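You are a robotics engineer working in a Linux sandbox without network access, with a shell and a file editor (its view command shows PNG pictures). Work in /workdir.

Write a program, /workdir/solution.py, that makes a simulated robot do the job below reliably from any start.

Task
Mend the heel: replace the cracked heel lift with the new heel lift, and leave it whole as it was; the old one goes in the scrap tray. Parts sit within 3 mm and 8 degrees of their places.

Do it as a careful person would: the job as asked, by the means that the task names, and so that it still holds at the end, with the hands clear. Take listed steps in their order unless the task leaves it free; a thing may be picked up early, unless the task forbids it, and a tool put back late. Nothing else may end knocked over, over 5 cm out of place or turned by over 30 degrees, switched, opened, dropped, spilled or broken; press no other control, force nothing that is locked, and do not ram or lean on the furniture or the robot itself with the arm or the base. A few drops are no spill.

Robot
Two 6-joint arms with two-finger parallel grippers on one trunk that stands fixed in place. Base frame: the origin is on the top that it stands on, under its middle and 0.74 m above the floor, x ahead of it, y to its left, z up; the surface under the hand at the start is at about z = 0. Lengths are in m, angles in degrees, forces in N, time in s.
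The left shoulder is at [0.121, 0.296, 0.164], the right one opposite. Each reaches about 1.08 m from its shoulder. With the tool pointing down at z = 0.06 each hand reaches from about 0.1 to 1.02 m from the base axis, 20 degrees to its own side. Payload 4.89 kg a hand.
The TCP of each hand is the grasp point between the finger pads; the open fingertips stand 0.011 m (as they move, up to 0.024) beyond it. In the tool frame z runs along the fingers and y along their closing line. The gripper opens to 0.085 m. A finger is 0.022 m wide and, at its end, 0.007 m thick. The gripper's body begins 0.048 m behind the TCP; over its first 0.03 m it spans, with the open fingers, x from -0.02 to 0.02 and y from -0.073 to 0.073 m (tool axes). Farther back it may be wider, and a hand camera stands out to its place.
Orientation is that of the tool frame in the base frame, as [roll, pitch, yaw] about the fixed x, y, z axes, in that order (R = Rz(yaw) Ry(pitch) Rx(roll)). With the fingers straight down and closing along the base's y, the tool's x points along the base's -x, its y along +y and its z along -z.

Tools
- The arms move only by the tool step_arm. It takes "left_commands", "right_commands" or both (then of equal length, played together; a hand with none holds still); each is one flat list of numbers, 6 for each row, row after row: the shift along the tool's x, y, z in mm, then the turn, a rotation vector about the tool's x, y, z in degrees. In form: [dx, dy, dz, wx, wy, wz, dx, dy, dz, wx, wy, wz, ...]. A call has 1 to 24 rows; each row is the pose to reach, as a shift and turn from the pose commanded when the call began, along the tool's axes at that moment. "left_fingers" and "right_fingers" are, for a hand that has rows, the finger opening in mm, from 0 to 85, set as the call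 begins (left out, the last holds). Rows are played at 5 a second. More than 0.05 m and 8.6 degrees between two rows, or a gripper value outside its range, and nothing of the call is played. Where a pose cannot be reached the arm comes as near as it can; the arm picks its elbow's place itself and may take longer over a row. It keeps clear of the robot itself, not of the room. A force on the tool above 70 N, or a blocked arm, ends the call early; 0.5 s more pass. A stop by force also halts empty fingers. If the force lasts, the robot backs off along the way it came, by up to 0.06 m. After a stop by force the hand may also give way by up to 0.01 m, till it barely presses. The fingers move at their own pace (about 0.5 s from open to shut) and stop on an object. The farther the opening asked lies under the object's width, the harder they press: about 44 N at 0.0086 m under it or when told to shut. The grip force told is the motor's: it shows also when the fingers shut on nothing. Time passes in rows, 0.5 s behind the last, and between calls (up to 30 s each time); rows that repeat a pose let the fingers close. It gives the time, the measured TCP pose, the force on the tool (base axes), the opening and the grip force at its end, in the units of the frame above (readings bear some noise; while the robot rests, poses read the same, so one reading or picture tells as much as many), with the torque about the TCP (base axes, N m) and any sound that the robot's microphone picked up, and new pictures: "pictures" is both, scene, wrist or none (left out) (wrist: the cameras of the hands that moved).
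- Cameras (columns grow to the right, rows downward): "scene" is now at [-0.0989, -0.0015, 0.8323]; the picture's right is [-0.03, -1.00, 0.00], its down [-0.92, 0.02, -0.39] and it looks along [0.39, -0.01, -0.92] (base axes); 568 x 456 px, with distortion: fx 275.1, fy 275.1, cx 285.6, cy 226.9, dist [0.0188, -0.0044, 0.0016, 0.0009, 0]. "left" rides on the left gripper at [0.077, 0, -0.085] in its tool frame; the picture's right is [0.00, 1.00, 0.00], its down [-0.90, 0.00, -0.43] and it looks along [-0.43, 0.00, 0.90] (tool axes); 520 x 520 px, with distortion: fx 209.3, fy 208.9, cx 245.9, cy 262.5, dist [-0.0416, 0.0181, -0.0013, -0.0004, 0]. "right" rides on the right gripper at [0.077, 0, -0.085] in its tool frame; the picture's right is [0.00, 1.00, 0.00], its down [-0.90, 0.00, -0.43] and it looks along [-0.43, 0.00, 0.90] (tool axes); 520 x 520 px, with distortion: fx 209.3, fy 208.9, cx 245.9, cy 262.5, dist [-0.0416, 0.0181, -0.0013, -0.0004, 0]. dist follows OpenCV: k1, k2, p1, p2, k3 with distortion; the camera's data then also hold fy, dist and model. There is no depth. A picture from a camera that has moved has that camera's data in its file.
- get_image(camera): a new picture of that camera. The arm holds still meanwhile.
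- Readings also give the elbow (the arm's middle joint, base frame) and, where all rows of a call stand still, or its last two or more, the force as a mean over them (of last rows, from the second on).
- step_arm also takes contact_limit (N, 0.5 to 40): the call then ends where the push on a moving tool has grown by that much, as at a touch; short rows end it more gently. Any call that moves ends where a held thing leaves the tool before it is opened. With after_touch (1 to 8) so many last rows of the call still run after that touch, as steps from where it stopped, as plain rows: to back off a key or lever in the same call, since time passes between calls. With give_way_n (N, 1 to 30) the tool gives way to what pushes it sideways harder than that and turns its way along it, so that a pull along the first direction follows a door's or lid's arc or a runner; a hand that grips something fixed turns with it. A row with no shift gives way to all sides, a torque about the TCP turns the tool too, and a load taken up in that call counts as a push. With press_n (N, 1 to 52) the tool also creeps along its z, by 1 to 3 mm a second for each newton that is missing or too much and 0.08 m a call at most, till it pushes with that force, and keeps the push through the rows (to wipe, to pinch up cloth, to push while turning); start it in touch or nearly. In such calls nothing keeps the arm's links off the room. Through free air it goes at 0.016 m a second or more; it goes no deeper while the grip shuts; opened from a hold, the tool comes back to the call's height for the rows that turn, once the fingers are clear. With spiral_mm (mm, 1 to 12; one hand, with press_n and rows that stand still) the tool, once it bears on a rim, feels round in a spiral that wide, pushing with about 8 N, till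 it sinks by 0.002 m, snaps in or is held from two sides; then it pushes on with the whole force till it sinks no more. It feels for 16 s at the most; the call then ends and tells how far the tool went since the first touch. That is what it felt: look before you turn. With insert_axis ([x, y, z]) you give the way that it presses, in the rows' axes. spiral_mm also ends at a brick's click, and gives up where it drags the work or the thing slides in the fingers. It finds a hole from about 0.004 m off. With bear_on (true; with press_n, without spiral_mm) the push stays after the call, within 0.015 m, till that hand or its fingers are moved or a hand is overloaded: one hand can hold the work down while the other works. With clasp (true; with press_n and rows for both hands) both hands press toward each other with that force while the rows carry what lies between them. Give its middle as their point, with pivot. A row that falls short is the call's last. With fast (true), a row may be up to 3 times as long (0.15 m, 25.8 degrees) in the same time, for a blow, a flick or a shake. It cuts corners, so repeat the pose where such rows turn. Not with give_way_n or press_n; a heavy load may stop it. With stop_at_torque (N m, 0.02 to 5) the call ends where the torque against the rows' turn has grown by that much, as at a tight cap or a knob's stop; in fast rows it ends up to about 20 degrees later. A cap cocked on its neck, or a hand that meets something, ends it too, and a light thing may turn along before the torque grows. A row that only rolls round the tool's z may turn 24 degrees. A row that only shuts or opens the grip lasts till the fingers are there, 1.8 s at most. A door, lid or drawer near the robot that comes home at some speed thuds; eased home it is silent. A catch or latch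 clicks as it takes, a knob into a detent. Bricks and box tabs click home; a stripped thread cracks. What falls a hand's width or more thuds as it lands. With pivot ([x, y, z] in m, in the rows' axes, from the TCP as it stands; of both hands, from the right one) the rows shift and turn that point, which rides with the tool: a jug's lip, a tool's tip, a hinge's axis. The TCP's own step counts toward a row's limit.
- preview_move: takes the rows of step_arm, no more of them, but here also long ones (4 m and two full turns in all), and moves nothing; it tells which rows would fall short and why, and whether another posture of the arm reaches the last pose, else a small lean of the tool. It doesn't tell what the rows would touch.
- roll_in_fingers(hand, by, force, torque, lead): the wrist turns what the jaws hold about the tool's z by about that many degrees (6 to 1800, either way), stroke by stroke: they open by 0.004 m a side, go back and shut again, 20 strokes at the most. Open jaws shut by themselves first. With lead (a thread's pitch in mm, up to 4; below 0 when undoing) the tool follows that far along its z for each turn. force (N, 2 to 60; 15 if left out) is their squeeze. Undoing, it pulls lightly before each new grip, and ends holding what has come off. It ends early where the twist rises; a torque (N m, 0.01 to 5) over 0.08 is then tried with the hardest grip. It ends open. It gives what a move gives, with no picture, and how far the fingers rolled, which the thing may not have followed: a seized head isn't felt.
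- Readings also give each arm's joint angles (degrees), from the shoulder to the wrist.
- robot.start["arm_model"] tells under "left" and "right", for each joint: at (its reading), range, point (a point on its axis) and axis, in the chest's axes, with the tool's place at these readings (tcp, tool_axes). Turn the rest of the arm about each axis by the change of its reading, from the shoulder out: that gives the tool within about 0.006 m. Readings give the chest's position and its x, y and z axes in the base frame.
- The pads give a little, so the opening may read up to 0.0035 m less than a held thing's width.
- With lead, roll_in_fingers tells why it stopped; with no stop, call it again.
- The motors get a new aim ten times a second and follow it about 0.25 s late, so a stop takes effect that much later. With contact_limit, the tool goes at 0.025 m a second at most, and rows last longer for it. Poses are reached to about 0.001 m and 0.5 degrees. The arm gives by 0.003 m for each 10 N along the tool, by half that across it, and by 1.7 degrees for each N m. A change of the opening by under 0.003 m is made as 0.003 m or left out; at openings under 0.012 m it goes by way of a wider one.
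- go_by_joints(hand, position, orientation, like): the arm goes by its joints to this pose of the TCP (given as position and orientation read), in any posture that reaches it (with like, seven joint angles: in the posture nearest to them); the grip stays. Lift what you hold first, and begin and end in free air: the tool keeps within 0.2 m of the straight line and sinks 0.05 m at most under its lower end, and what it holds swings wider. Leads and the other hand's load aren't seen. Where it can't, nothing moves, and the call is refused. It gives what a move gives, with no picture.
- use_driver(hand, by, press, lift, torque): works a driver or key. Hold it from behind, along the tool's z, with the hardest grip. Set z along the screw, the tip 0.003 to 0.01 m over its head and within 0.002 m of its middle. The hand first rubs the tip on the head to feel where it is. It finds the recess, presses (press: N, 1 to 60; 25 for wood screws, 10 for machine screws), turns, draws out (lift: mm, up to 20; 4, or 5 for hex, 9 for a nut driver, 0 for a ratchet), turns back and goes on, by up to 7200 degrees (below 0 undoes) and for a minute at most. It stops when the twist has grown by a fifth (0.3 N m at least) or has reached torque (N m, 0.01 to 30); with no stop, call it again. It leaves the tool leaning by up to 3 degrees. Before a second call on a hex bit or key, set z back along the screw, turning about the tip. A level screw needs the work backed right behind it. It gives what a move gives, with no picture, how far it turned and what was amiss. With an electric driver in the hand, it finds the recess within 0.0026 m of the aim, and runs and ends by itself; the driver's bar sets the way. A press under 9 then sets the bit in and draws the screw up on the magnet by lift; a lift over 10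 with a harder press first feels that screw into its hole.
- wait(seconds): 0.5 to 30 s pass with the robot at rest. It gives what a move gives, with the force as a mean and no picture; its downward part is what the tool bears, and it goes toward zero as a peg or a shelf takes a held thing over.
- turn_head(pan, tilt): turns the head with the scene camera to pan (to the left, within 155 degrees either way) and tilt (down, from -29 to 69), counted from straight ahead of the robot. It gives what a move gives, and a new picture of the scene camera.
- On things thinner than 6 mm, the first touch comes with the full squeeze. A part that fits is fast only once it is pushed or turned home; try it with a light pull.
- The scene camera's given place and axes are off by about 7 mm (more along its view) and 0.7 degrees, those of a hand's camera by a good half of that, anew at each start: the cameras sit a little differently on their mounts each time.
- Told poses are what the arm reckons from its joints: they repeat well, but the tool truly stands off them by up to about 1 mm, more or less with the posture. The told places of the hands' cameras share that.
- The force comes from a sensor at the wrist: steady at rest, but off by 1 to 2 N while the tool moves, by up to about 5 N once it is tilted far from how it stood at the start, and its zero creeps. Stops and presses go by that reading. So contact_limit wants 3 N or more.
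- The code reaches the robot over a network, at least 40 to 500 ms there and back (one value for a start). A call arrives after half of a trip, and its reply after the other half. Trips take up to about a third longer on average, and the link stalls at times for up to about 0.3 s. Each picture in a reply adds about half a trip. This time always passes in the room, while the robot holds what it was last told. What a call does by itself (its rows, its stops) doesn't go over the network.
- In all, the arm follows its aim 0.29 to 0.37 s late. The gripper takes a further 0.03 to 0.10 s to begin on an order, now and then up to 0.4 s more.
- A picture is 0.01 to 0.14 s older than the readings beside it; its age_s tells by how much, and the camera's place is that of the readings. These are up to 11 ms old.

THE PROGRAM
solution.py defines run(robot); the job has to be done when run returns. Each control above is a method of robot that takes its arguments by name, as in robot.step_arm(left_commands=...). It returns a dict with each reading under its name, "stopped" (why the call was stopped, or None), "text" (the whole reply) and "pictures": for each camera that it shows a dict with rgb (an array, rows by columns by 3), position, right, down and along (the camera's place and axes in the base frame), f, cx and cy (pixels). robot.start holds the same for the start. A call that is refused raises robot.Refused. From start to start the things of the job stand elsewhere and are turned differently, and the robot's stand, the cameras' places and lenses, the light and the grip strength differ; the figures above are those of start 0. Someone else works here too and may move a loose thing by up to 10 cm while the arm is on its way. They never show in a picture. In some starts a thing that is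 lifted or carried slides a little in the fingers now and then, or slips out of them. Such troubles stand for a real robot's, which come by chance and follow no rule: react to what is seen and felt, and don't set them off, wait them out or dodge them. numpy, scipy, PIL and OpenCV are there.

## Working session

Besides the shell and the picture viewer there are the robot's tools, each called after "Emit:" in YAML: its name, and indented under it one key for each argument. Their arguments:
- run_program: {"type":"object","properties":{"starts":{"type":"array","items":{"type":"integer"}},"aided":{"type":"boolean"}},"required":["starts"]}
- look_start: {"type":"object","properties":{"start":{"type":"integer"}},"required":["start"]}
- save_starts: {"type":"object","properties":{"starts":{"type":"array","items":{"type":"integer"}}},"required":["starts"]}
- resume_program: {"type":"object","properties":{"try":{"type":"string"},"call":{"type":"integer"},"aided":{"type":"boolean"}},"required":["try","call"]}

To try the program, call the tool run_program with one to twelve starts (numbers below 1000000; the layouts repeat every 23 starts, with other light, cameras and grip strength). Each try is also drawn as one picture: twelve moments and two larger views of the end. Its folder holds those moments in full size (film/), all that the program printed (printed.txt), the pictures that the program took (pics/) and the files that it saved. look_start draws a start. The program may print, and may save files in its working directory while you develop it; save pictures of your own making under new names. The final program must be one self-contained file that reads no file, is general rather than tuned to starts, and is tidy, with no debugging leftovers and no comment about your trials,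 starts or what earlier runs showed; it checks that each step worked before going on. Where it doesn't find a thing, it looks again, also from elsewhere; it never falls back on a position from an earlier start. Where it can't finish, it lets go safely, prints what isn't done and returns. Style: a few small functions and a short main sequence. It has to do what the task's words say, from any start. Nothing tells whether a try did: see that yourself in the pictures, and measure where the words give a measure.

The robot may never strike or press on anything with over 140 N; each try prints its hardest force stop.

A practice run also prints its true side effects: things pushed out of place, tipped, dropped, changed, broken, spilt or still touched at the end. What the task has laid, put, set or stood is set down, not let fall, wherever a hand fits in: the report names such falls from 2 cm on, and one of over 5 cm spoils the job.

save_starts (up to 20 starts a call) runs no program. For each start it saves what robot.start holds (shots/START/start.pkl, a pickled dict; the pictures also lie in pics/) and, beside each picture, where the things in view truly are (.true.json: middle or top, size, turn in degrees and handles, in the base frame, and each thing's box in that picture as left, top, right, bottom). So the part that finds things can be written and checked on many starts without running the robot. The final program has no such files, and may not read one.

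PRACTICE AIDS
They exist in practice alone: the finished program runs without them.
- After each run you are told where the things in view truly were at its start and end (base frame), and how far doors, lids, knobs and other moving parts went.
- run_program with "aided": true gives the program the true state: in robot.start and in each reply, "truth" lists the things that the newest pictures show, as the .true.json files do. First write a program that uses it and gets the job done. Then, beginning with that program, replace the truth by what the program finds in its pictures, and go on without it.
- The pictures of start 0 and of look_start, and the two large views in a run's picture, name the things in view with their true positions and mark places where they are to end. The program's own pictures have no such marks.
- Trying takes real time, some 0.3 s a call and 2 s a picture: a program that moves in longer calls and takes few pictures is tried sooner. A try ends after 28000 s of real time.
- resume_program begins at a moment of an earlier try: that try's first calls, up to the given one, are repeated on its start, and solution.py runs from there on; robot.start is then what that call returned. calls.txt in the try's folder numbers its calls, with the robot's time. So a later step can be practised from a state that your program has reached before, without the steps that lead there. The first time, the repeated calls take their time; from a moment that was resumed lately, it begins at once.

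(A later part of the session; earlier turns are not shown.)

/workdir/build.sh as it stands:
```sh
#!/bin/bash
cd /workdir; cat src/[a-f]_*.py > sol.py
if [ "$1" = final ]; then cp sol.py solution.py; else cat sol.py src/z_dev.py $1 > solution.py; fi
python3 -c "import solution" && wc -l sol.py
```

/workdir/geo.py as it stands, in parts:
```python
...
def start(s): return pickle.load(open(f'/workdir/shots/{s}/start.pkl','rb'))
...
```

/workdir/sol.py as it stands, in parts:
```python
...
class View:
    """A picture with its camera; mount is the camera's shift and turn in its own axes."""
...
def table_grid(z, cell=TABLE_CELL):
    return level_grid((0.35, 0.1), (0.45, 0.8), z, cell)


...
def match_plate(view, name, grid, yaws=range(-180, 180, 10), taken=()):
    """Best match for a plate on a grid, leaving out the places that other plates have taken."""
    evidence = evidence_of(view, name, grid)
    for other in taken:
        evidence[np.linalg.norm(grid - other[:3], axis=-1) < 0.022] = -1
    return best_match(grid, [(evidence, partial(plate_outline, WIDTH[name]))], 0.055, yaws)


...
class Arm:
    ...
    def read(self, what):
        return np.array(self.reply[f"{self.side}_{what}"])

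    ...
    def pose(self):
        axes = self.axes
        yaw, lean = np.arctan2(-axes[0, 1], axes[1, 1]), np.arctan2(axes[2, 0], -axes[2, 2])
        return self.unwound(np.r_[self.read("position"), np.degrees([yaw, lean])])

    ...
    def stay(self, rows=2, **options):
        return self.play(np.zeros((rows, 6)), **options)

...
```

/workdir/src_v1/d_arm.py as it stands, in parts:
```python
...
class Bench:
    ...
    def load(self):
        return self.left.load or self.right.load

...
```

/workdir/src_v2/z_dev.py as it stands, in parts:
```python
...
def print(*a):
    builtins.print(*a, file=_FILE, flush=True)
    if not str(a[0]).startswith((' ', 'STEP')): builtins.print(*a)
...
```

View /workdir/leaf_check2.png

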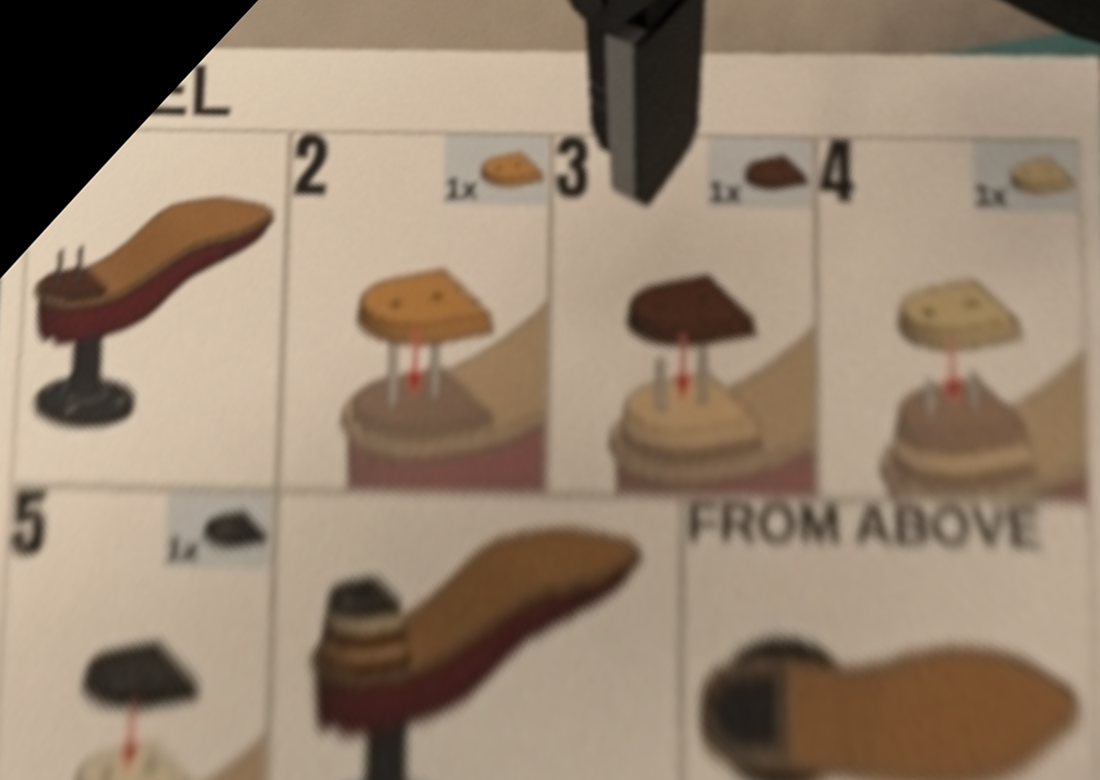

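Emit:
run_program:
  starts: [1000,1001,1002,1003,1004,1005,1006,1007,1008,1009,1010,1011]
  aided: false

```text
start 1000: the program ran to its end; ended at 396 s after 202 calls; force stops 0; side effects: none; picture: runs/021_start1000/film.png
truly, at the start (base frame, m): new heel lift middle [0.335, -0.097, 0.005], turned -15.0 degrees; medium heel lift middle [0.23, 0.01, 0.15], turned -90.0 degrees; narrow heel lift middle [0.23, 0.01, 0.16], turned -90.0 degrees; rubber heel tip middle [0.23, 0.01, 0.17], turned -90.0 degrees; cracked heel lift middle [0.23, 0.01, 0.14], turned -90.0 degrees; heel scrap top [0.258, -0.25, 0.004], turned -168.0 degrees; polish tin lid middle [0.63, -0.48, 0.019], turned -90.0 degrees; polish tin middle [0.63, -0.48, 0.011], turned -90.0 degrees; leaflet middle [0.506, -0.043, 0.133], turned -88.0 degrees; scrap tray middle [0.258, -0.25, 0.013], turned -168.0 degrees
truly, at the end (base frame, m): new heel lift middle [0.23, 0.009, 0.14], turned -90.0 degrees; medium heel lift middle [0.23, 0.009, 0.15], turned -90.0 degrees; narrow heel lift middle [0.23, 0.009, 0.16], turned -90.0 degrees; rubber heel tip middle [0.23, 0.01, 0.17], turned -90.0 degrees; cracked heel lift middle [0.258, -0.252, 0.009], turned -80.0 degrees; heel scrap top [0.258, -0.25, 0.004], turned -168.0 degrees; leaflet middle [0.506, -0.043, 0.133], turned -88.0 degrees
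fit the new heel lift: the new heel lift is not felt
The heel is mended.

start 1001: the program ran to its end; ended at 317 s after 176 calls; force stops 0; side effects: none; picture: runs/021_start1001/film.png
truly, at the start (base frame, m): new heel lift middle [0.121, -0.027, 0.005], turned -120.0 degrees; medium heel lift middle [0.28, 0.16, 0.15], turned -90.0 degrees; narrow heel lift middle [0.28, 0.16, 0.16], turned -90.0 degrees; rubber heel tip middle [0.28, 0.16, 0.17], turned -90.0 degrees; cracked heel lift middle [0.28, 0.16, 0.14], turned -90.0 degrees; heel scrap top [0.118, -0.26, 0.004], turned -10.0 degrees; leaflet middle [0.539, 0.156, 0.133], turned -97.0 degrees; rolled belt middle [0.68, 0.62, 0.017], turned 53.0 degrees
truly, at the end (base frame, m): new heel lift middle [0.28, 0.16, 0.14], turned -90.0 degrees; medium heel lift middle [0.28, 0.16, 0.15], turned -90.0 degrees; narrow heel lift middle [0.28, 0.16, 0.16], turned -90.0 degrees; rubber heel tip middle [0.28, 0.16, 0.17], turned -90.0 degrees; cracked heel lift middle [0.119, -0.261, 0.009], turned 125.0 degrees; heel scrap top [0.118, -0.26, 0.004], turned -10.0 degrees; leaflet middle [0.539, 0.156, 0.133], turned -97.0 degrees
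The heel is mended.

start 1002: the program ran to its end; ended at 298 s after 164 calls; force stops 0; side effects: none; picture: runs/021_start1002/film.png
truly, at the start (base frame, m): new heel lift middle [0.216, -0.196, 0.005], turned -77.0 degrees; medium heel lift middle [0.28, 0.16, 0.15], turned -90.0 degrees; narrow heel lift middle [0.28, 0.16, 0.16], turned -90.0 degrees; rubber heel tip middle [0.28, 0.16, 0.17], turned -90.0 degrees; cracked heel lift middle [0.28, 0.16, 0.14], turned -90.0 degrees; heel scrap top [0.167, 0.042, 0.004], turned 127.0 degrees; rolled belt middle [0.68, 0.62, 0.017], turned 53.0 degrees; leaflet middle [0.544, 0.173, 0.133], turned -83.0 degrees
truly, at the end (base frame, m): new heel lift middle [0.28, 0.16, 0.14], turned -91.0 degrees; medium heel lift middle [0.28, 0.159, 0.15], turned -90.0 degrees; narrow heel lift middle [0.28, 0.159, 0.16], turned -90.0 degrees; rubber heel tip middle [0.28, 0.16, 0.17], turned -90.0 degrees; cracked heel lift middle [0.17, 0.044, 0.009], turned 57.0 degrees; heel scrap top [0.167, 0.042, 0.004], turned 127.0 degrees; leaflet middle [0.544, 0.173, 0.133], turned -83.0 degrees
The heel is mended.

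start 1003: the program ran to its end; ended at 316 s after 177 calls; force stops 0; side effects: none; picture: runs/021_start1003/film.png
truly, at the start (base frame, m): new heel lift middle [0.131, 0.164, 0.005], turned -131.0 degrees; medium heel lift middle [0.23, 0.21, 0.15], turned -90.0 degrees; narrow heel lift middle [0.23, 0.21, 0.16], turned -90.0 degrees; rubber heel tip middle [0.23, 0.21, 0.17], turned -90.0 degrees; cracked heel lift middle [0.23, 0.21, 0.14], turned -90.0 degrees; heel scrap top [0.245, -0.063, 0.004], turned -88.0 degrees; leaflet middle [0.484, 0.161, 0.133], turned -101.0 degrees; rolled belt middle [0.63, 0.67, 0.017], turned 53.0 degrees; scrap tray middle [0.245, -0.063, 0.013], turned -88.0 degrees
truly, at the end (base frame, m): new heel lift middle [0.23, 0.209, 0.14], turned -91.0 degrees; medium heel lift middle [0.23, 0.209, 0.15], turned -90.0 degrees; narrow heel lift middle [0.23, 0.21, 0.16], turned -90.0 degrees; rubber heel tip middle [0.23, 0.21, 0.17], turned -90.0 degrees; cracked heel lift middle [0.243, -0.083, 0.009], turned 50.0 degrees; heel scrap top [0.245, -0.063, 0.004], turned -88.0 degrees; leaflet middle [0.484, 0.161, 0.133], turned -101.0 degrees
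The heel is mended.

start 1004: the program ran to its end; ended at 290 s after 167 calls; force stops 0; side effects: none; picture: runs/021_start1004/film.png
truly, at the start (base frame, m): new heel lift middle [0.155, -0.063, 0.005], turned -91.0 degrees; medium heel lift middle [0.28, 0.16, 0.15], turned -90.0 degrees; narrow heel lift middle [0.28, 0.16, 0.16], turned -90.0 degrees; rubber heel tip middle [0.28, 0.16, 0.17], turned -90.0 degrees; cracked heel lift middle [0.28, 0.16, 0.14], turned -90.0 degrees; heel scrap top [0.317, -0.123, 0.004], turned 144.0 degrees; leaflet middle [0.588, 0.085, 0.133], turned -100.0 degrees; scrap tray middle [0.317, -0.123, 0.013], turned 144.0 degrees; polish tin lid middle [0.68, -0.33, 0.019], turned -90.0 degrees
truly, at the end (base frame, m): new heel lift middle [0.28, 0.16, 0.14], turned -90.0 degrees; medium heel lift middle [0.28, 0.16, 0.15], turned -91.0 degrees; narrow heel lift middle [0.28, 0.16, 0.16], turned -90.0 degrees; rubber heel tip middle [0.28, 0.16, 0.17], turned -90.0 degrees; cracked heel lift middle [0.317, -0.125, 0.009], turned -125.0 degrees; heel scrap top [0.317, -0.123, 0.004], turned 144.0 degrees; leaflet middle [0.588, 0.085, 0.133], turned -100.0 degrees
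The heel is mended.

start 1005: the program ran to its end; ended at 282 s after 163 calls; force stops 0; side effects: none; picture: runs/021_start1005/film.png
truly, at the start (base frame, m): new heel lift middle [0.367, 0.102, 0.005], turned 106.0 degrees; medium heel lift middle [0.23, 0.21, 0.15], turned -90.0 degrees; narrow heel lift middle [0.23, 0.21, 0.16], turned -90.0 degrees; rubber heel tip middle [0.23, 0.21, 0.17], turned -90.0 degrees; cracked heel lift middle [0.23, 0.21, 0.14], turned -90.0 degrees; heel scrap top [0.318, -0.165, 0.004], turned -112.0 degrees; leaflet middle [0.576, 0.162, 0.133], turned -98.0 degrees; rolled belt middle [0.63, 0.67, 0.017], turned 53.0 degrees
truly, at the end (base frame, m): new heel lift middle [0.23, 0.21, 0.14], turned -90.0 degrees; medium heel lift middle [0.23, 0.21, 0.15], turned -90.0 degrees; narrow heel lift middle [0.23, 0.209, 0.16], turned -90.0 degrees; rubber heel tip middle [0.23, 0.21, 0.17], turned -90.0 degrees; cracked heel lift middle [0.302, -0.144, 0.009], turned -19.0 degrees; heel scrap top [0.318, -0.166, 0.004], turned -112.0 degrees; leaflet middle [0.576, 0.162, 0.133], turned -98.0 degrees
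The heel is mended.

start 1006: the program ran to its end; ended at 319 s after 165 calls; force stops 0; side effects: none; picture: runs/021_start1006/film.png
truly, at the start (base frame, m): new heel lift middle [0.227, -0.112, 0.005], turned 31.0 degrees; medium heel lift middle [0.28, 0.21, 0.15], turned -90.0 degrees; narrow heel lift middle [0.28, 0.21, 0.16], turned -90.0 degrees; rubber heel tip middle [0.28, 0.21, 0.17], turned -90.0 degrees; cracked heel lift middle [0.28, 0.21, 0.14], turned -90.0 degrees; heel scrap top [0.454, -0.152, 0.004], turned -112.0 degrees; leaflet middle [0.491, 0.233, 0.133], turned -77.0 degrees; scrap tray middle [0.454, -0.152, 0.013], turned -112.0 degrees; polish tin lid middle [0.68, -0.28, 0.019], turned -90.0 degrees; polish tin middle [0.68, -0.28, 0.011], turned -90.0 degrees
truly, at the end (base frame, m): new heel lift middle [0.28, 0.21, 0.14], turned -90.0 degrees; medium heel lift middle [0.28, 0.21, 0.15], turned -90.0 degrees; narrow heel lift middle [0.281, 0.21, 0.16], turned -90.0 degrees; rubber heel tip middle [0.28, 0.21, 0.17], turned -91.0 degrees; cracked heel lift middle [0.45, -0.152, 0.009], turned -65.0 degrees; heel scrap top [0.454, -0.152, 0.004], turned -112.0 degrees; leaflet middle [0.491, 0.233, 0.133], turned -77.0 degrees
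The heel is mended.

start 1007: the program ran to its end; ended at 300 s after 164 calls; force stops 0; side effects: none; picture: runs/021_start1007/film.png
truly, at the start (base frame, m): new heel lift middle [0.121, -0.151, 0.005], turned 41.0 degrees; medium heel lift middle [0.23, 0.21, 0.15], turned -90.0 degrees; narrow heel lift middle [0.23, 0.21, 0.16], turned -90.0 degrees; rubber heel tip middle [0.23, 0.21, 0.17], turned -90.0 degrees; cracked heel lift middle [0.23, 0.21, 0.14], turned -90.0 degrees; heel scrap top [0.343, -0.132, 0.004], turned -62.0 degrees; leaflet middle [0.57, 0.094, 0.133], turned -93.0 degrees; polish tin lid middle [0.63, -0.28, 0.019], turned -90.0 degrees; scrap tray middle [0.343, -0.132, 0.013], turned -62.0 degrees; polish tin middle [0.63, -0.28, 0.011], turned -90.0 degrees
truly, at the end (base frame, m): new heel lift middle [0.23, 0.209, 0.14], turned -90.0 degrees; medium heel lift middle [0.23, 0.209, 0.15], turned -90.0 degrees; narrow heel lift middle [0.23, 0.209, 0.16], turned -91.0 degrees; rubber heel tip middle [0.23, 0.21, 0.17], turned -91.0 degrees; cracked heel lift middle [0.342, -0.132, 0.009], turned -105.0 degrees; heel scrap top [0.343, -0.132, 0.004], turned -62.0 degrees; leaflet middle [0.57, 0.094, 0.133], turned -93.0 degrees
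The heel is mended.

start 1008: the program ran to its end; ended at 324 s after 178 calls; force stops 0; side effects: none; picture: runs/021_start1008/film.png
truly, at the start (base frame, m): new heel lift middle [0.158, -0.106, 0.005], turned 150.0 degrees; medium heel lift middle [0.23, 0.21, 0.15], turned -90.0 degrees; narrow heel lift middle [0.23, 0.21, 0.16], turned -90.0 degrees; rubber heel tip middle [0.23, 0.21, 0.17], turned -90.0 degrees; cracked heel lift middle [0.23, 0.21, 0.14], turned -90.0 degrees; heel scrap top [0.332, -0.128, 0.004], turned -67.0 degrees; leaflet middle [0.461, 0.213, 0.133], turned -78.0 degrees; scrap tray middle [0.332, -0.128, 0.013], turned -67.0 degrees
truly, at the end (base frame, m): new heel lift middle [0.23, 0.21, 0.14], turned -91.0 degrees; medium heel lift middle [0.23, 0.21, 0.15], turned -90.0 degrees; narrow heel lift middle [0.23, 0.21, 0.16], turned -90.0 degrees; rubber heel tip middle [0.23, 0.21, 0.17], turned -90.0 degrees; cracked heel lift middle [0.332, -0.128, 0.009], turned -110.0 degrees; heel scrap top [0.332, -0.128, 0.004], turned -67.0 degrees; leaflet middle [0.461, 0.213, 0.133], turned -78.0 degrees
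The heel is mended.

start 1009: the program ran to its end; ended at 275 s after 164 calls; force stops 0; side effects: none; picture: runs/021_start1009/film.png
truly, at the start (base frame, m): new heel lift middle [0.148, -0.182, 0.005], turned -104.0 degrees; medium heel lift middle [0.28, 0.11, 0.15], turned -90.0 degrees; narrow heel lift middle [0.28, 0.11, 0.16], turned -90.0 degrees; rubber heel tip middle [0.28, 0.11, 0.17], turned -90.0 degrees; cracked heel lift middle [0.28, 0.11, 0.14], turned -90.0 degrees; heel scrap top [0.348, -0.174, 0.004], turned -85.0 degrees; leaflet middle [0.58, 0.041, 0.133], turned -79.0 degrees; rolled belt middle [0.68, 0.57, 0.017], turned 53.0 degrees; scrap tray middle [0.348, -0.174, 0.013], turned -85.0 degrees; polish tin lid middle [0.68, -0.38, 0.019], turned -90.0 degrees; polish tin middle [0.68, -0.38, 0.011], turned -90.0 degrees
truly, at the end (base frame, m): new heel lift middle [0.28, 0.109, 0.14], turned -90.0 degrees; medium heel lift middle [0.28, 0.11, 0.15], turned -91.0 degrees; narrow heel lift middle [0.28, 0.11, 0.16], turned -90.0 degrees; rubber heel tip middle [0.28, 0.11, 0.17], turned -90.0 degrees; cracked heel lift middle [0.342, -0.177, 0.009], turned -130.0 degrees; heel scrap top [0.348, -0.174, 0.004], turned -85.0 degrees; leaflet middle [0.58, 0.041, 0.133], turned -79.0 degrees
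The heel is mended.

start 1010: the program ran to its end; ended at 362 s after 163 calls; force stops 1, the hardest at 72 N; side effects: none; picture: runs/021_start1010/film.png
truly, at the start (base frame, m): new heel lift middle [0.34, -0.18, 0.005], turned -66.0 degrees; medium heel lift middle [0.28, 0.16, 0.15], turned -90.0 degrees; narrow heel lift middle [0.28, 0.16, 0.16], turned -90.0 degrees; rubber heel tip middle [0.28, 0.16, 0.17], turned -90.0 degrees; cracked heel lift middle [0.28, 0.16, 0.14], turned -90.0 degrees; heel scrap top [0.501, -0.114, 0.004], turned -52.0 degrees; leaflet middle [0.541, 0.213, 0.133], turned -100.0 degrees; scrap tray middle [0.501, -0.114, 0.013], turned -52.0 degrees
truly, at the end (base frame, m): new heel lift middle [0.28, 0.16, 0.14], turned -90.0 degrees; medium heel lift middle [0.28, 0.16, 0.15], turned -91.0 degrees; narrow heel lift middle [0.28, 0.16, 0.16], turned -91.0 degrees; rubber heel tip middle [0.28, 0.16, 0.17], turned -90.0 degrees; cracked heel lift middle [0.502, -0.111, 0.009], turned 86.0 degrees; heel scrap top [0.501, -0.114, 0.004], turned -52.0 degrees; leaflet middle [0.541, 0.213, 0.133], turned -100.0 degrees
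The heel is mended.

start 1011: the program ran to its end; ended at 425 s after 227 calls; force stops 0; side effects: none; picture: runs/021_start1011/film.png
truly, at the start (base frame, m): new heel lift middle [0.176, -0.021, 0.005], turned 12.0 degrees; medium heel lift middle [0.33, 0.11, 0.15], turned -90.0 degrees; narrow heel lift middle [0.33, 0.11, 0.16], turned -90.0 degrees; rubber heel tip middle [0.33, 0.11, 0.17], turned -90.0 degrees; cracked heel lift middle [0.33, 0.11, 0.14], turned -90.0 degrees; heel scrap top [0.416, -0.186, 0.004], turned -93.0 degrees; leaflet middle [0.546, 0.238, 0.133], turned -107.0 degrees; scrap tray middle [0.416, -0.186, 0.013], turned -93.0 degrees
truly, at the end (base frame, m): new heel lift middle [0.33, 0.11, 0.14], turned -90.0 degrees; medium heel lift middle [0.33, 0.11, 0.15], turned -90.0 degrees; narrow heel lift middle [0.33, 0.11, 0.16], turned -90.0 degrees; rubber heel tip middle [0.33, 0.11, 0.17], turned -90.0 degrees; cracked heel lift middle [0.417, -0.186, 0.009], turned -140.0 degrees; heel scrap top [0.416, -0.186, 0.004], turned -93.0 degrees; leaflet middle [0.546, 0.238, 0.133], turned -107.0 degrees
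fit the new heel lift: the new heel lift has left the fingers
The heel is mended.
```

```bash
cd /workdir && cp solution.py sol_final1.py && tail -16 runs/021_start1010/calls.txt | cut -c1-260; echo; grep -n -i "above\|70 N\|72" runs/021_start1010/calls.txt | cut -c1-200 | head; echo; sed -n 88,135p runs/021_start1000/calls.txt | cut -c1-170; ls runs/021_start1000/pics | grep png | tr '\n' ' '
```

```text
148 329.4 s step_arm
149 330.7 s step_arm
150 332.4 s step_arm
151 334.1 s step_arm
152 337.8 s step_arm
153 340.5 s step_arm
154 343.2 s step_arm
155 345.7 s step_arm
156 347.0 s step_arm
157 348.3 s step_arm
158 349.8 s step_arm
159 351.5 s step_arm
160 355.5 s step_arm
161 357.6 s step_arm
162 360.2 s step_arm
163 362.1 s step_arm

72:72 157.9 s step_arm
119:119 272.7 s step_arm

88 170.4 s step_arm
89 172.1 s step_arm
90 173.7 s step_arm
91 173.8 s get_image
92 176.2 s step_arm
93 177.6 s step_arm
94 177.8 s get_image
95 182.9 s step_arm
96 187.1 s step_arm
97 191.3 s step_arm
98 194.2 s step_arm
99 197.4 s step_arm
100 200.2 s step_arm
101 202.1 s step_arm
102 202.2 s get_image
103 206.3 s step_arm
104 209.9 s step_arm
105 213.6 s step_arm
106 216.4 s step_arm
107 219.3 s step_arm
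108 220.3 s step_arm
109 225.3 s step_arm
110 227.2 s step_arm
111 229.1 s step_arm
112 229.2 s get_image
113 231.1 s step_arm
114 234.2 s step_arm
115 234.4 s get_image
116 237.5 s step_arm
117 239.3 s step_arm
118 241.1 s step_arm
119 242.8 s step_arm
120 244.8 s step_arm
121 247.1 s step_arm
122 249.6 s step_arm
123 251.2 s step_arm
124 252.8 s step_arm
125 254.0 s step_arm
126 259.7 s step_arm
127 260.9 s step_arm
128 261.1 s get_image
129 264.2 s step_arm
130 266.2 s step_arm
131 268.0 s step_arm
132 270.5 s step_arm
133 272.6 s step_arm
134 272.8 s get_image
135 274.3 s step_arm
000_left.png 000_right.png 000_scene.png 005_left.png 008_left.png 010_left.png 013_left.png 015_left.png 019_left.png 021_left.png 024_left.png 026_left.png 028_left.png 031_left.png 033_left.png 035_left.png 092_left.png 103_left.png 106_left.png 115_left.png 118_left.png 128_left.png 140_left.png 144_left.png 159_left.png 165_left.png 168_left.png 177_left.png 183_left.png 185_left.png 193_left.png 200_left.png 202_left.png 209_left.png 216_left.png 218_left.png 
```

View /workdir/runs/021_start1000/film.png

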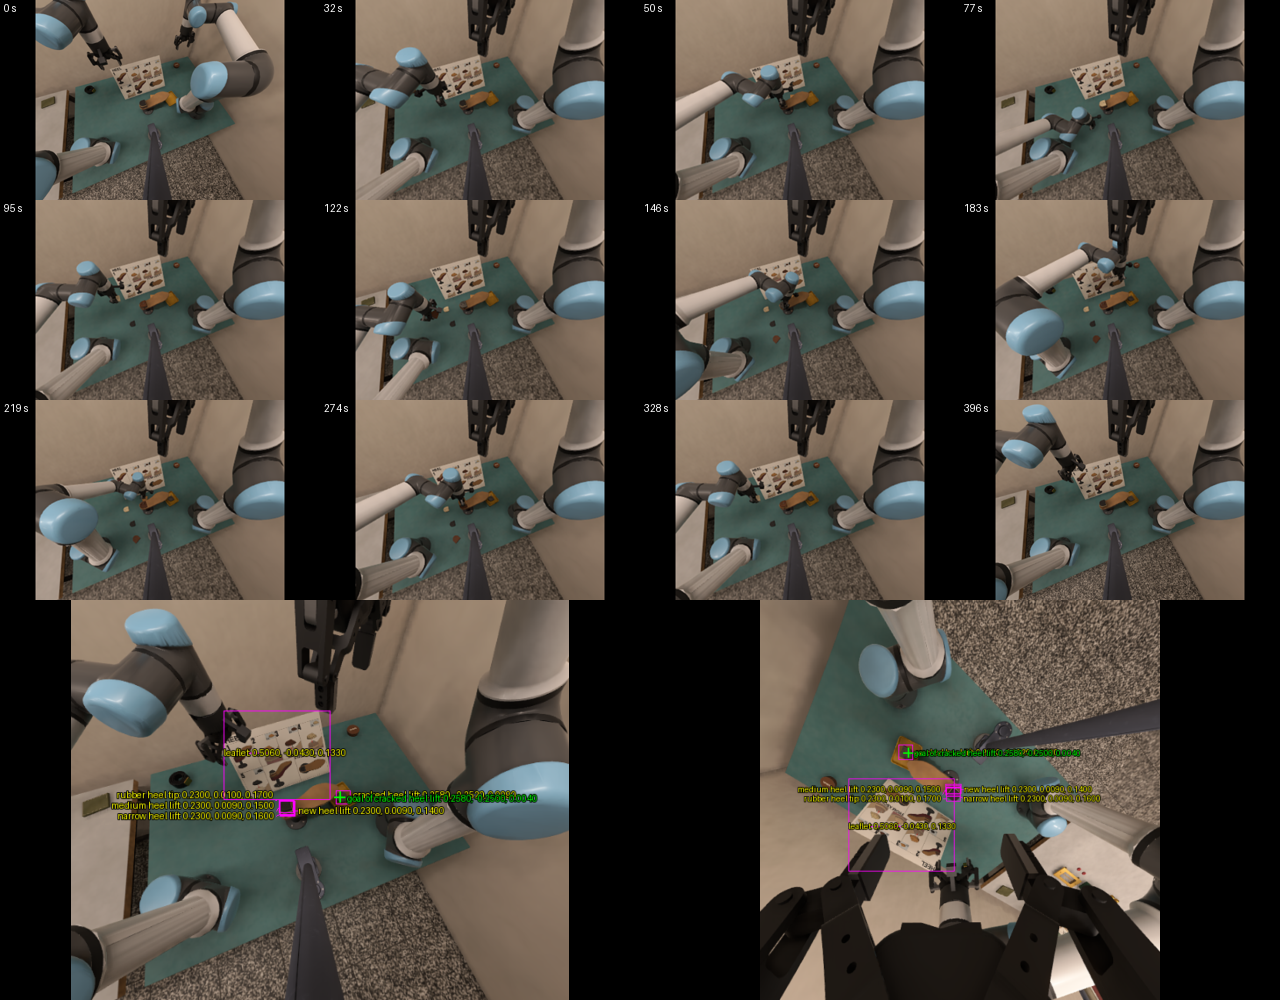

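```bash
cd /workdir && grep get_image runs/021_start1000/calls.txt | sed -n 14,22p; python3 - <<'E'
import cv2, numpy as np, json, sol
d='runs/021_start1000/pics/'
ims=[]
for n in ('118','128','140'):
    im=cv2.imread(d+n+'_left.png'); j=json.load(open(d+n+'_left.json'))
    pic={k:(np.array(v) if isinstance(v,list) else v) for k,v in j.items()}; pic['rgb']=im[...,::-1]
    try:
        V=sol.View(pic); sc,p=sol.match_plate(V,sol.NEW,sol.table_grid(0.005,0.003)); print(n,round(sc,2),np.round(p,3))
    except Exception as e: print(n,e,j.keys())
    ims.append(im)
cv2.imwrite('chk1000.png',np.hstack(ims))
E
cat > x4.py <<'E'

def run(robot):
    arm = Arm(robot, "left")
    print("start", arm.pose, robot.start["left_force"])
    idle = arm.read("force")[2]
    for force in [14, 22, 30, 38, 45, 52]:
        stopped = arm.stay(8, press_n=force)
        print("press", force, arm.reply["t"], arm.pose[2], arm.reply["left_force"], stopped, [l for l in arm.reply["text"].splitlines() if l.startswith("heard")])
        if stopped or "snap" in arm.reply["text"]: break
E
./build.sh x4.py; sed -n 138,163p runs/021_start1010/calls.txt | tr '\n' ';'; tail -32 runs/020_start44/log.txt | cut -c1-150
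```

```text
72 137.4 s get_image
81 159.1 s get_image
84 162.4 s get_image
91 173.8 s get_image
94 177.8 s get_image
102 202.2 s get_image
112 229.2 s get_image
115 234.4 s get_image
128 261.1 s get_image
118 0.91 [ 3.38e-01 -9.80e-02  5.00e-03 -2.00e+01  0.00e+00  0.00e+00]
128 0.95 [ 3.47e-01 -1.40e-02  5.00e-03 -2.00e+01  0.00e+00  0.00e+00]
140 0.93 [ 3.5e-01  8.2e-02  5.0e-03 -2.0e+01  0.0e+00  0.0e+00]
1242 sol.py
138 310.8 s step_arm;139 312.9 s step_arm;140 315.0 s step_arm;141 317.4 s step_arm;142 319.1 s step_arm;143 319.5 s get_image;144 321.6 s step_arm;145 322.1 s get_image;146 325.8 s step_arm;147 327.7 s step_arm;148 329.4 s step_arm;149 330.7 s step_arm;150 332.4 s step_arm;151 334.1 s step_arm;152 337.8 s step_arm;153 340.5 s step_arm;154 343.2 s step_arm;155 345.7 s step_arm;156 347.0 s step_arm;157 348.3 s step_arm;158 349.8 s step_arm;159 351.5 s step_arm;160 355.5 s step_arm;161 357.6 s step_arm;162 360.2 s step_arm;163 362.1 s step_arm;   #138 l t=292.5 [125.8 146.6 24.0 90.3 0.1] F [-0.2, -0.1, 0.7] o 0.0625 {'contact_limit': 8} 
   #139 l t=294.5 [125.7 146.7 24.3 90.3 0.1] F [0.2, 0.3, 0.2] o 0.0436  
   #140 l t=296.5 [124.8 147.1 67.2 90.3 0.1] F [-0.2, 0.1, -0.3] o 0.0436  
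   #141 l t=298.7 [189.8 200.1 240.2 90.3 0.1] F [-0.5, -0.4, -0.1] o 0.0436  
   #142 l t=300.3 [281.3 156.9 218.8 90.3 0.1] F [-0.4, 0.2, 0.2] o 0.0436  
   #143 LOOK 27 
   sight_load [281.3 159.9 205.0 -90.0 0.0 0.0] -> [281.3 159.9 205.9 -89.6 -0.1 0.0] 
   #144 l t=302.5 [280.9 156.4 207.6 89.8 0.1] F [-0.2, -0.3, 0.6] o 0.0452 {'contact_limit': 8} 
   #145 LOOK 28 
   sight_load [280.9 159.4 194.7 -90.0 0.0 0.0] -> [281.1 159.6 194.6 -90.2 -0.1 0.0] 
   line_up rubber heel tip -> [280.6 156.3 206.8 90.0 0.0] 
   #146 l t=306.3 [280.6 155.5 190.4 89.8 -0.4] F [-0.3, -0.1, 1.6] o 0.0455 {'contact_limit': 6} ['stopped in row 11 (left hand): TOUCH']
   #147 l t=308.1 [280.5 155.6 190.4 89.8 -0.4] F [-0.3, 0.1, 0.6] o 0.0556  
   #148 l t=309.6 [280.3 156.7 219.3 89.8 0.1] F [-0.2, 0.0, -0.3] o 0.0556  
   #149 l t=310.8 [281.4 159.9 225.4 90.3 0.1] F [0.0, 0.0, -0.5] o 0.0556  
   #150 l t=312.4 [281.4 159.8 225.4 90.3 0.1] F [0.1, 0.0, -0.2] o 0.0157  
   #151 l t=314.0 [280.8 159.8 212.0 89.8 0.1] F [0.0, -0.1, 0.5] o 0.0157 {'contact_limit': 8} 
   #152 l t=317.7 [280.8 159.7 201.1 89.8 0.1] F [0.0, 0.2, 1.4] o 0.0157 {'contact_limit': 4} ['stopped in row 14 (left hand): TOUCH']
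   touch_top  -> 0.1766 
   #153 l t=320.2 [281.2 159.7 200.8 89.8 0.1] F [-1.1, 1.9, 16.0] o 0.0157 {'press_n': 14} 
   #154 l t=322.8 [281.1 160.1 200.1 89.8 -0.0] F [-1.8, 2.9, 21.6] o 0.0151 {'press_n': 22} ['heard: snap']
   #155 l t=323.9 [280.6 160.1 200.1 89.8 -0.0] F [0.0, 0.0, 1.2] o 0.0151  
   #156 l t=325.1 [280.4 159.2 226.0 89.8 -0.0] F [-0.1, 0.1, -0.3] o 0.0151  
   #157 l t=326.5 [280.5 159.2 225.9 89.8 -0.0] F [-0.2, -0.1, -0.6] o 0.0151  
   #158 l t=328.1 [280.7 159.0 211.7 90.3 0.0] F [-0.1, -0.1, 0.6] o 0.0151 {'contact_limit': 8} 
   #159 l t=331.8 [280.8 159.0 199.9 90.3 -0.0] F [-0.6, 0.2, 0.9] o 0.0151 {'contact_limit': 4} ['stopped in row 15 (left hand): TOUCH']
   touch_top  -> 0.1754 
STEP clear the hand
   #160 l t=333.9 [281.0 160.0 225.7 89.8 0.0] F [0.0, 0.1, -0.6] o 0.0151 {'contact_limit': 25} 
   #161 l t=336.3 [399.5 150.2 400.0 89.8 0.0] F [-0.5, 0.2, -0.5] o 0.0151  
   #162 l t=338.3 [399.5 150.2 399.8 89.8 -0.0] F [-0.3, 0.1, -0.4] o 0.0851  
The heel is mended.
```

View /workdir/chk1000.png

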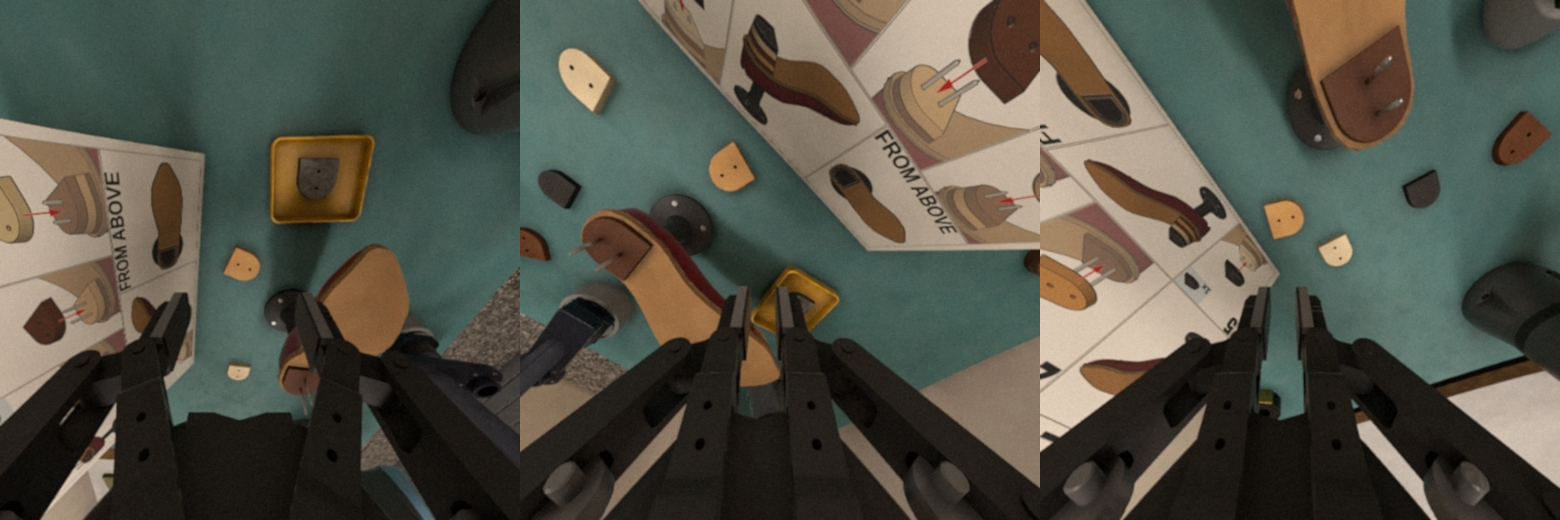

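Emit:
resume_program:
  try: "021_start1010"
  call: 152

```text
start 1010: the program ran to its end; ended at 347 s after 3 calls; force stops 0; side effects: heel tip is still touched; picture: runs/022_start1010/film.png
truly, at the start (base frame, m): new heel lift middle [0.34, -0.18, 0.005], turned -66.0 degrees; medium heel lift middle [0.28, 0.16, 0.15], turned -90.0 degrees; narrow heel lift middle [0.28, 0.16, 0.16], turned -90.0 degrees; rubber heel tip middle [0.28, 0.16, 0.17], turned -90.0 degrees; cracked heel lift middle [0.28, 0.16, 0.14], turned -90.0 degrees; heel scrap top [0.501, -0.114, 0.004], turned -52.0 degrees; leaflet middle [0.541, 0.213, 0.133], turned -100.0 degrees; scrap tray middle [0.501, -0.114, 0.013], turned -52.0 degrees
truly, at the end (base frame, m): new heel lift middle [0.28, 0.16, 0.14], turned -90.0 degrees; medium heel lift middle [0.28, 0.16, 0.15], turned -91.0 degrees; narrow heel lift middle [0.28, 0.16, 0.16], turned -91.0 degrees; rubber heel tip middle [0.28, 0.16, 0.17], turned -90.0 degrees; cracked heel lift middle [0.502, -0.111, 0.009], turned 86.0 degrees; heel scrap top [0.501, -0.114, 0.004], turned -52.0 degrees; leaflet middle [0.541, 0.213, 0.133], turned -100.0 degrees; scrap tray middle [0.501, -0.114, 0.013], turned -52.0 degrees
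start [ 0.281   0.1602  0.2009 89.8     0.    ] [0.5, -0.3, 0.9]
press 14 340.5 0.2009 [-1.3, 1.0, 13.7] None []
press 22 343.2 0.2007 [-3.4, -0.3, 21.4] None []
press 30 346.6 0.1991 [-2.3, 3.6, 26.4] None ['heard: snap']
```

```bash
cd /workdir && cat > x4.py <<'E'

def run(robot):
    print("|".join(l for l in robot.start["text"].splitlines() if not l.startswith(("right_", "chest", "head"))))
E
./build.sh x4.py
```

```text
1242 sol.py
```

Emit:
resume_program:
  try: "021_start1010"
  call: 155

```text
start 1010: the program ran to its end; ended at 346 s after 0 calls; force stops 1, the hardest at 72 N; side effects: heel tip is still touched; picture: runs/023_start1010/film.png
truly, at the start (base frame, m): new heel lift middle [0.34, -0.18, 0.005], turned -66.0 degrees; medium heel lift middle [0.28, 0.16, 0.15], turned -90.0 degrees; narrow heel lift middle [0.28, 0.16, 0.16], turned -90.0 degrees; rubber heel tip middle [0.28, 0.16, 0.17], turned -90.0 degrees; cracked heel lift middle [0.28, 0.16, 0.14], turned -90.0 degrees; heel scrap top [0.501, -0.114, 0.004], turned -52.0 degrees; leaflet middle [0.541, 0.213, 0.133], turned -100.0 degrees; scrap tray middle [0.501, -0.114, 0.013], turned -52.0 degrees
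truly, at the end (base frame, m): new heel lift middle [0.28, 0.16, 0.14], turned -90.0 degrees; medium heel lift middle [0.28, 0.16, 0.15], turned -91.0 degrees; narrow heel lift middle [0.28, 0.16, 0.16], turned -91.0 degrees; rubber heel tip middle [0.28, 0.16, 0.17], turned -90.0 degrees; cracked heel lift middle [0.502, -0.111, 0.009], turned 86.0 degrees; heel scrap top [0.501, -0.114, 0.004], turned -52.0 degrees; leaflet middle [0.541, 0.213, 0.133], turned -100.0 degrees; scrap tray middle [0.501, -0.114, 0.013], turned -52.0 degrees
t: 345.7|left_position: [0.2803, 0.1601, 0.1997]|left_orientation: [179.7, 0.1, -90.2]|left_force: [-0.9, -0.1, 2.6]|left_mean force: [-4.54, 3.19, 27.76]|left_torque: [-0.05, 0.06, -0.01]|left_opening: 0.0145|left_grasp_force: 0.1|left_joint angles: [26.5, -22.2, 0.0, 129.3, 106.9, 89.9, 116.3]|left_elbow: [-0.087, 0.4851, 0.5581]|left joints allow a turn about the tool's z of: [290.0, -50.0]|heard: snap|stops so far: 1, the hardest at 72 N|stopped in row 8 (left hand): the force on the tool passed its limit at 72 N (the readings are from after the stop); the commanded pose is now the measured one
```

```bash
cd /workdir && ./build.sh final && cmp solution.py sol_final1.py && python3 -c "
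import random
random.seed(5)
print(sorted(s%23 for s in range(1000,1012)))
print([23*random.randrange(100,43000)+k for k in range(0,12)])
print([random.randrange(2000,999999) for k in range(12)])
print([random.randrange(2000,999999) for k in range(12)])"
```

```text
1242 sol.py
[11, 12, 13, 14, 15, 16, 17, 18, 19, 20, 21, 22]
[941206, 387321, 542710, 985116, 801232, 46005, 704151, 377690, 980521, 80463, 238727, 172948]
[391853, 493854, 912631, 260550, 401253, 572174, 108927, 603820, 263442, 15751, 768701, 229257]
[429977, 295058, 192920, 962857, 911596, 804921, 410354, 169357, 800936, 837869, 77425, 147508]
```

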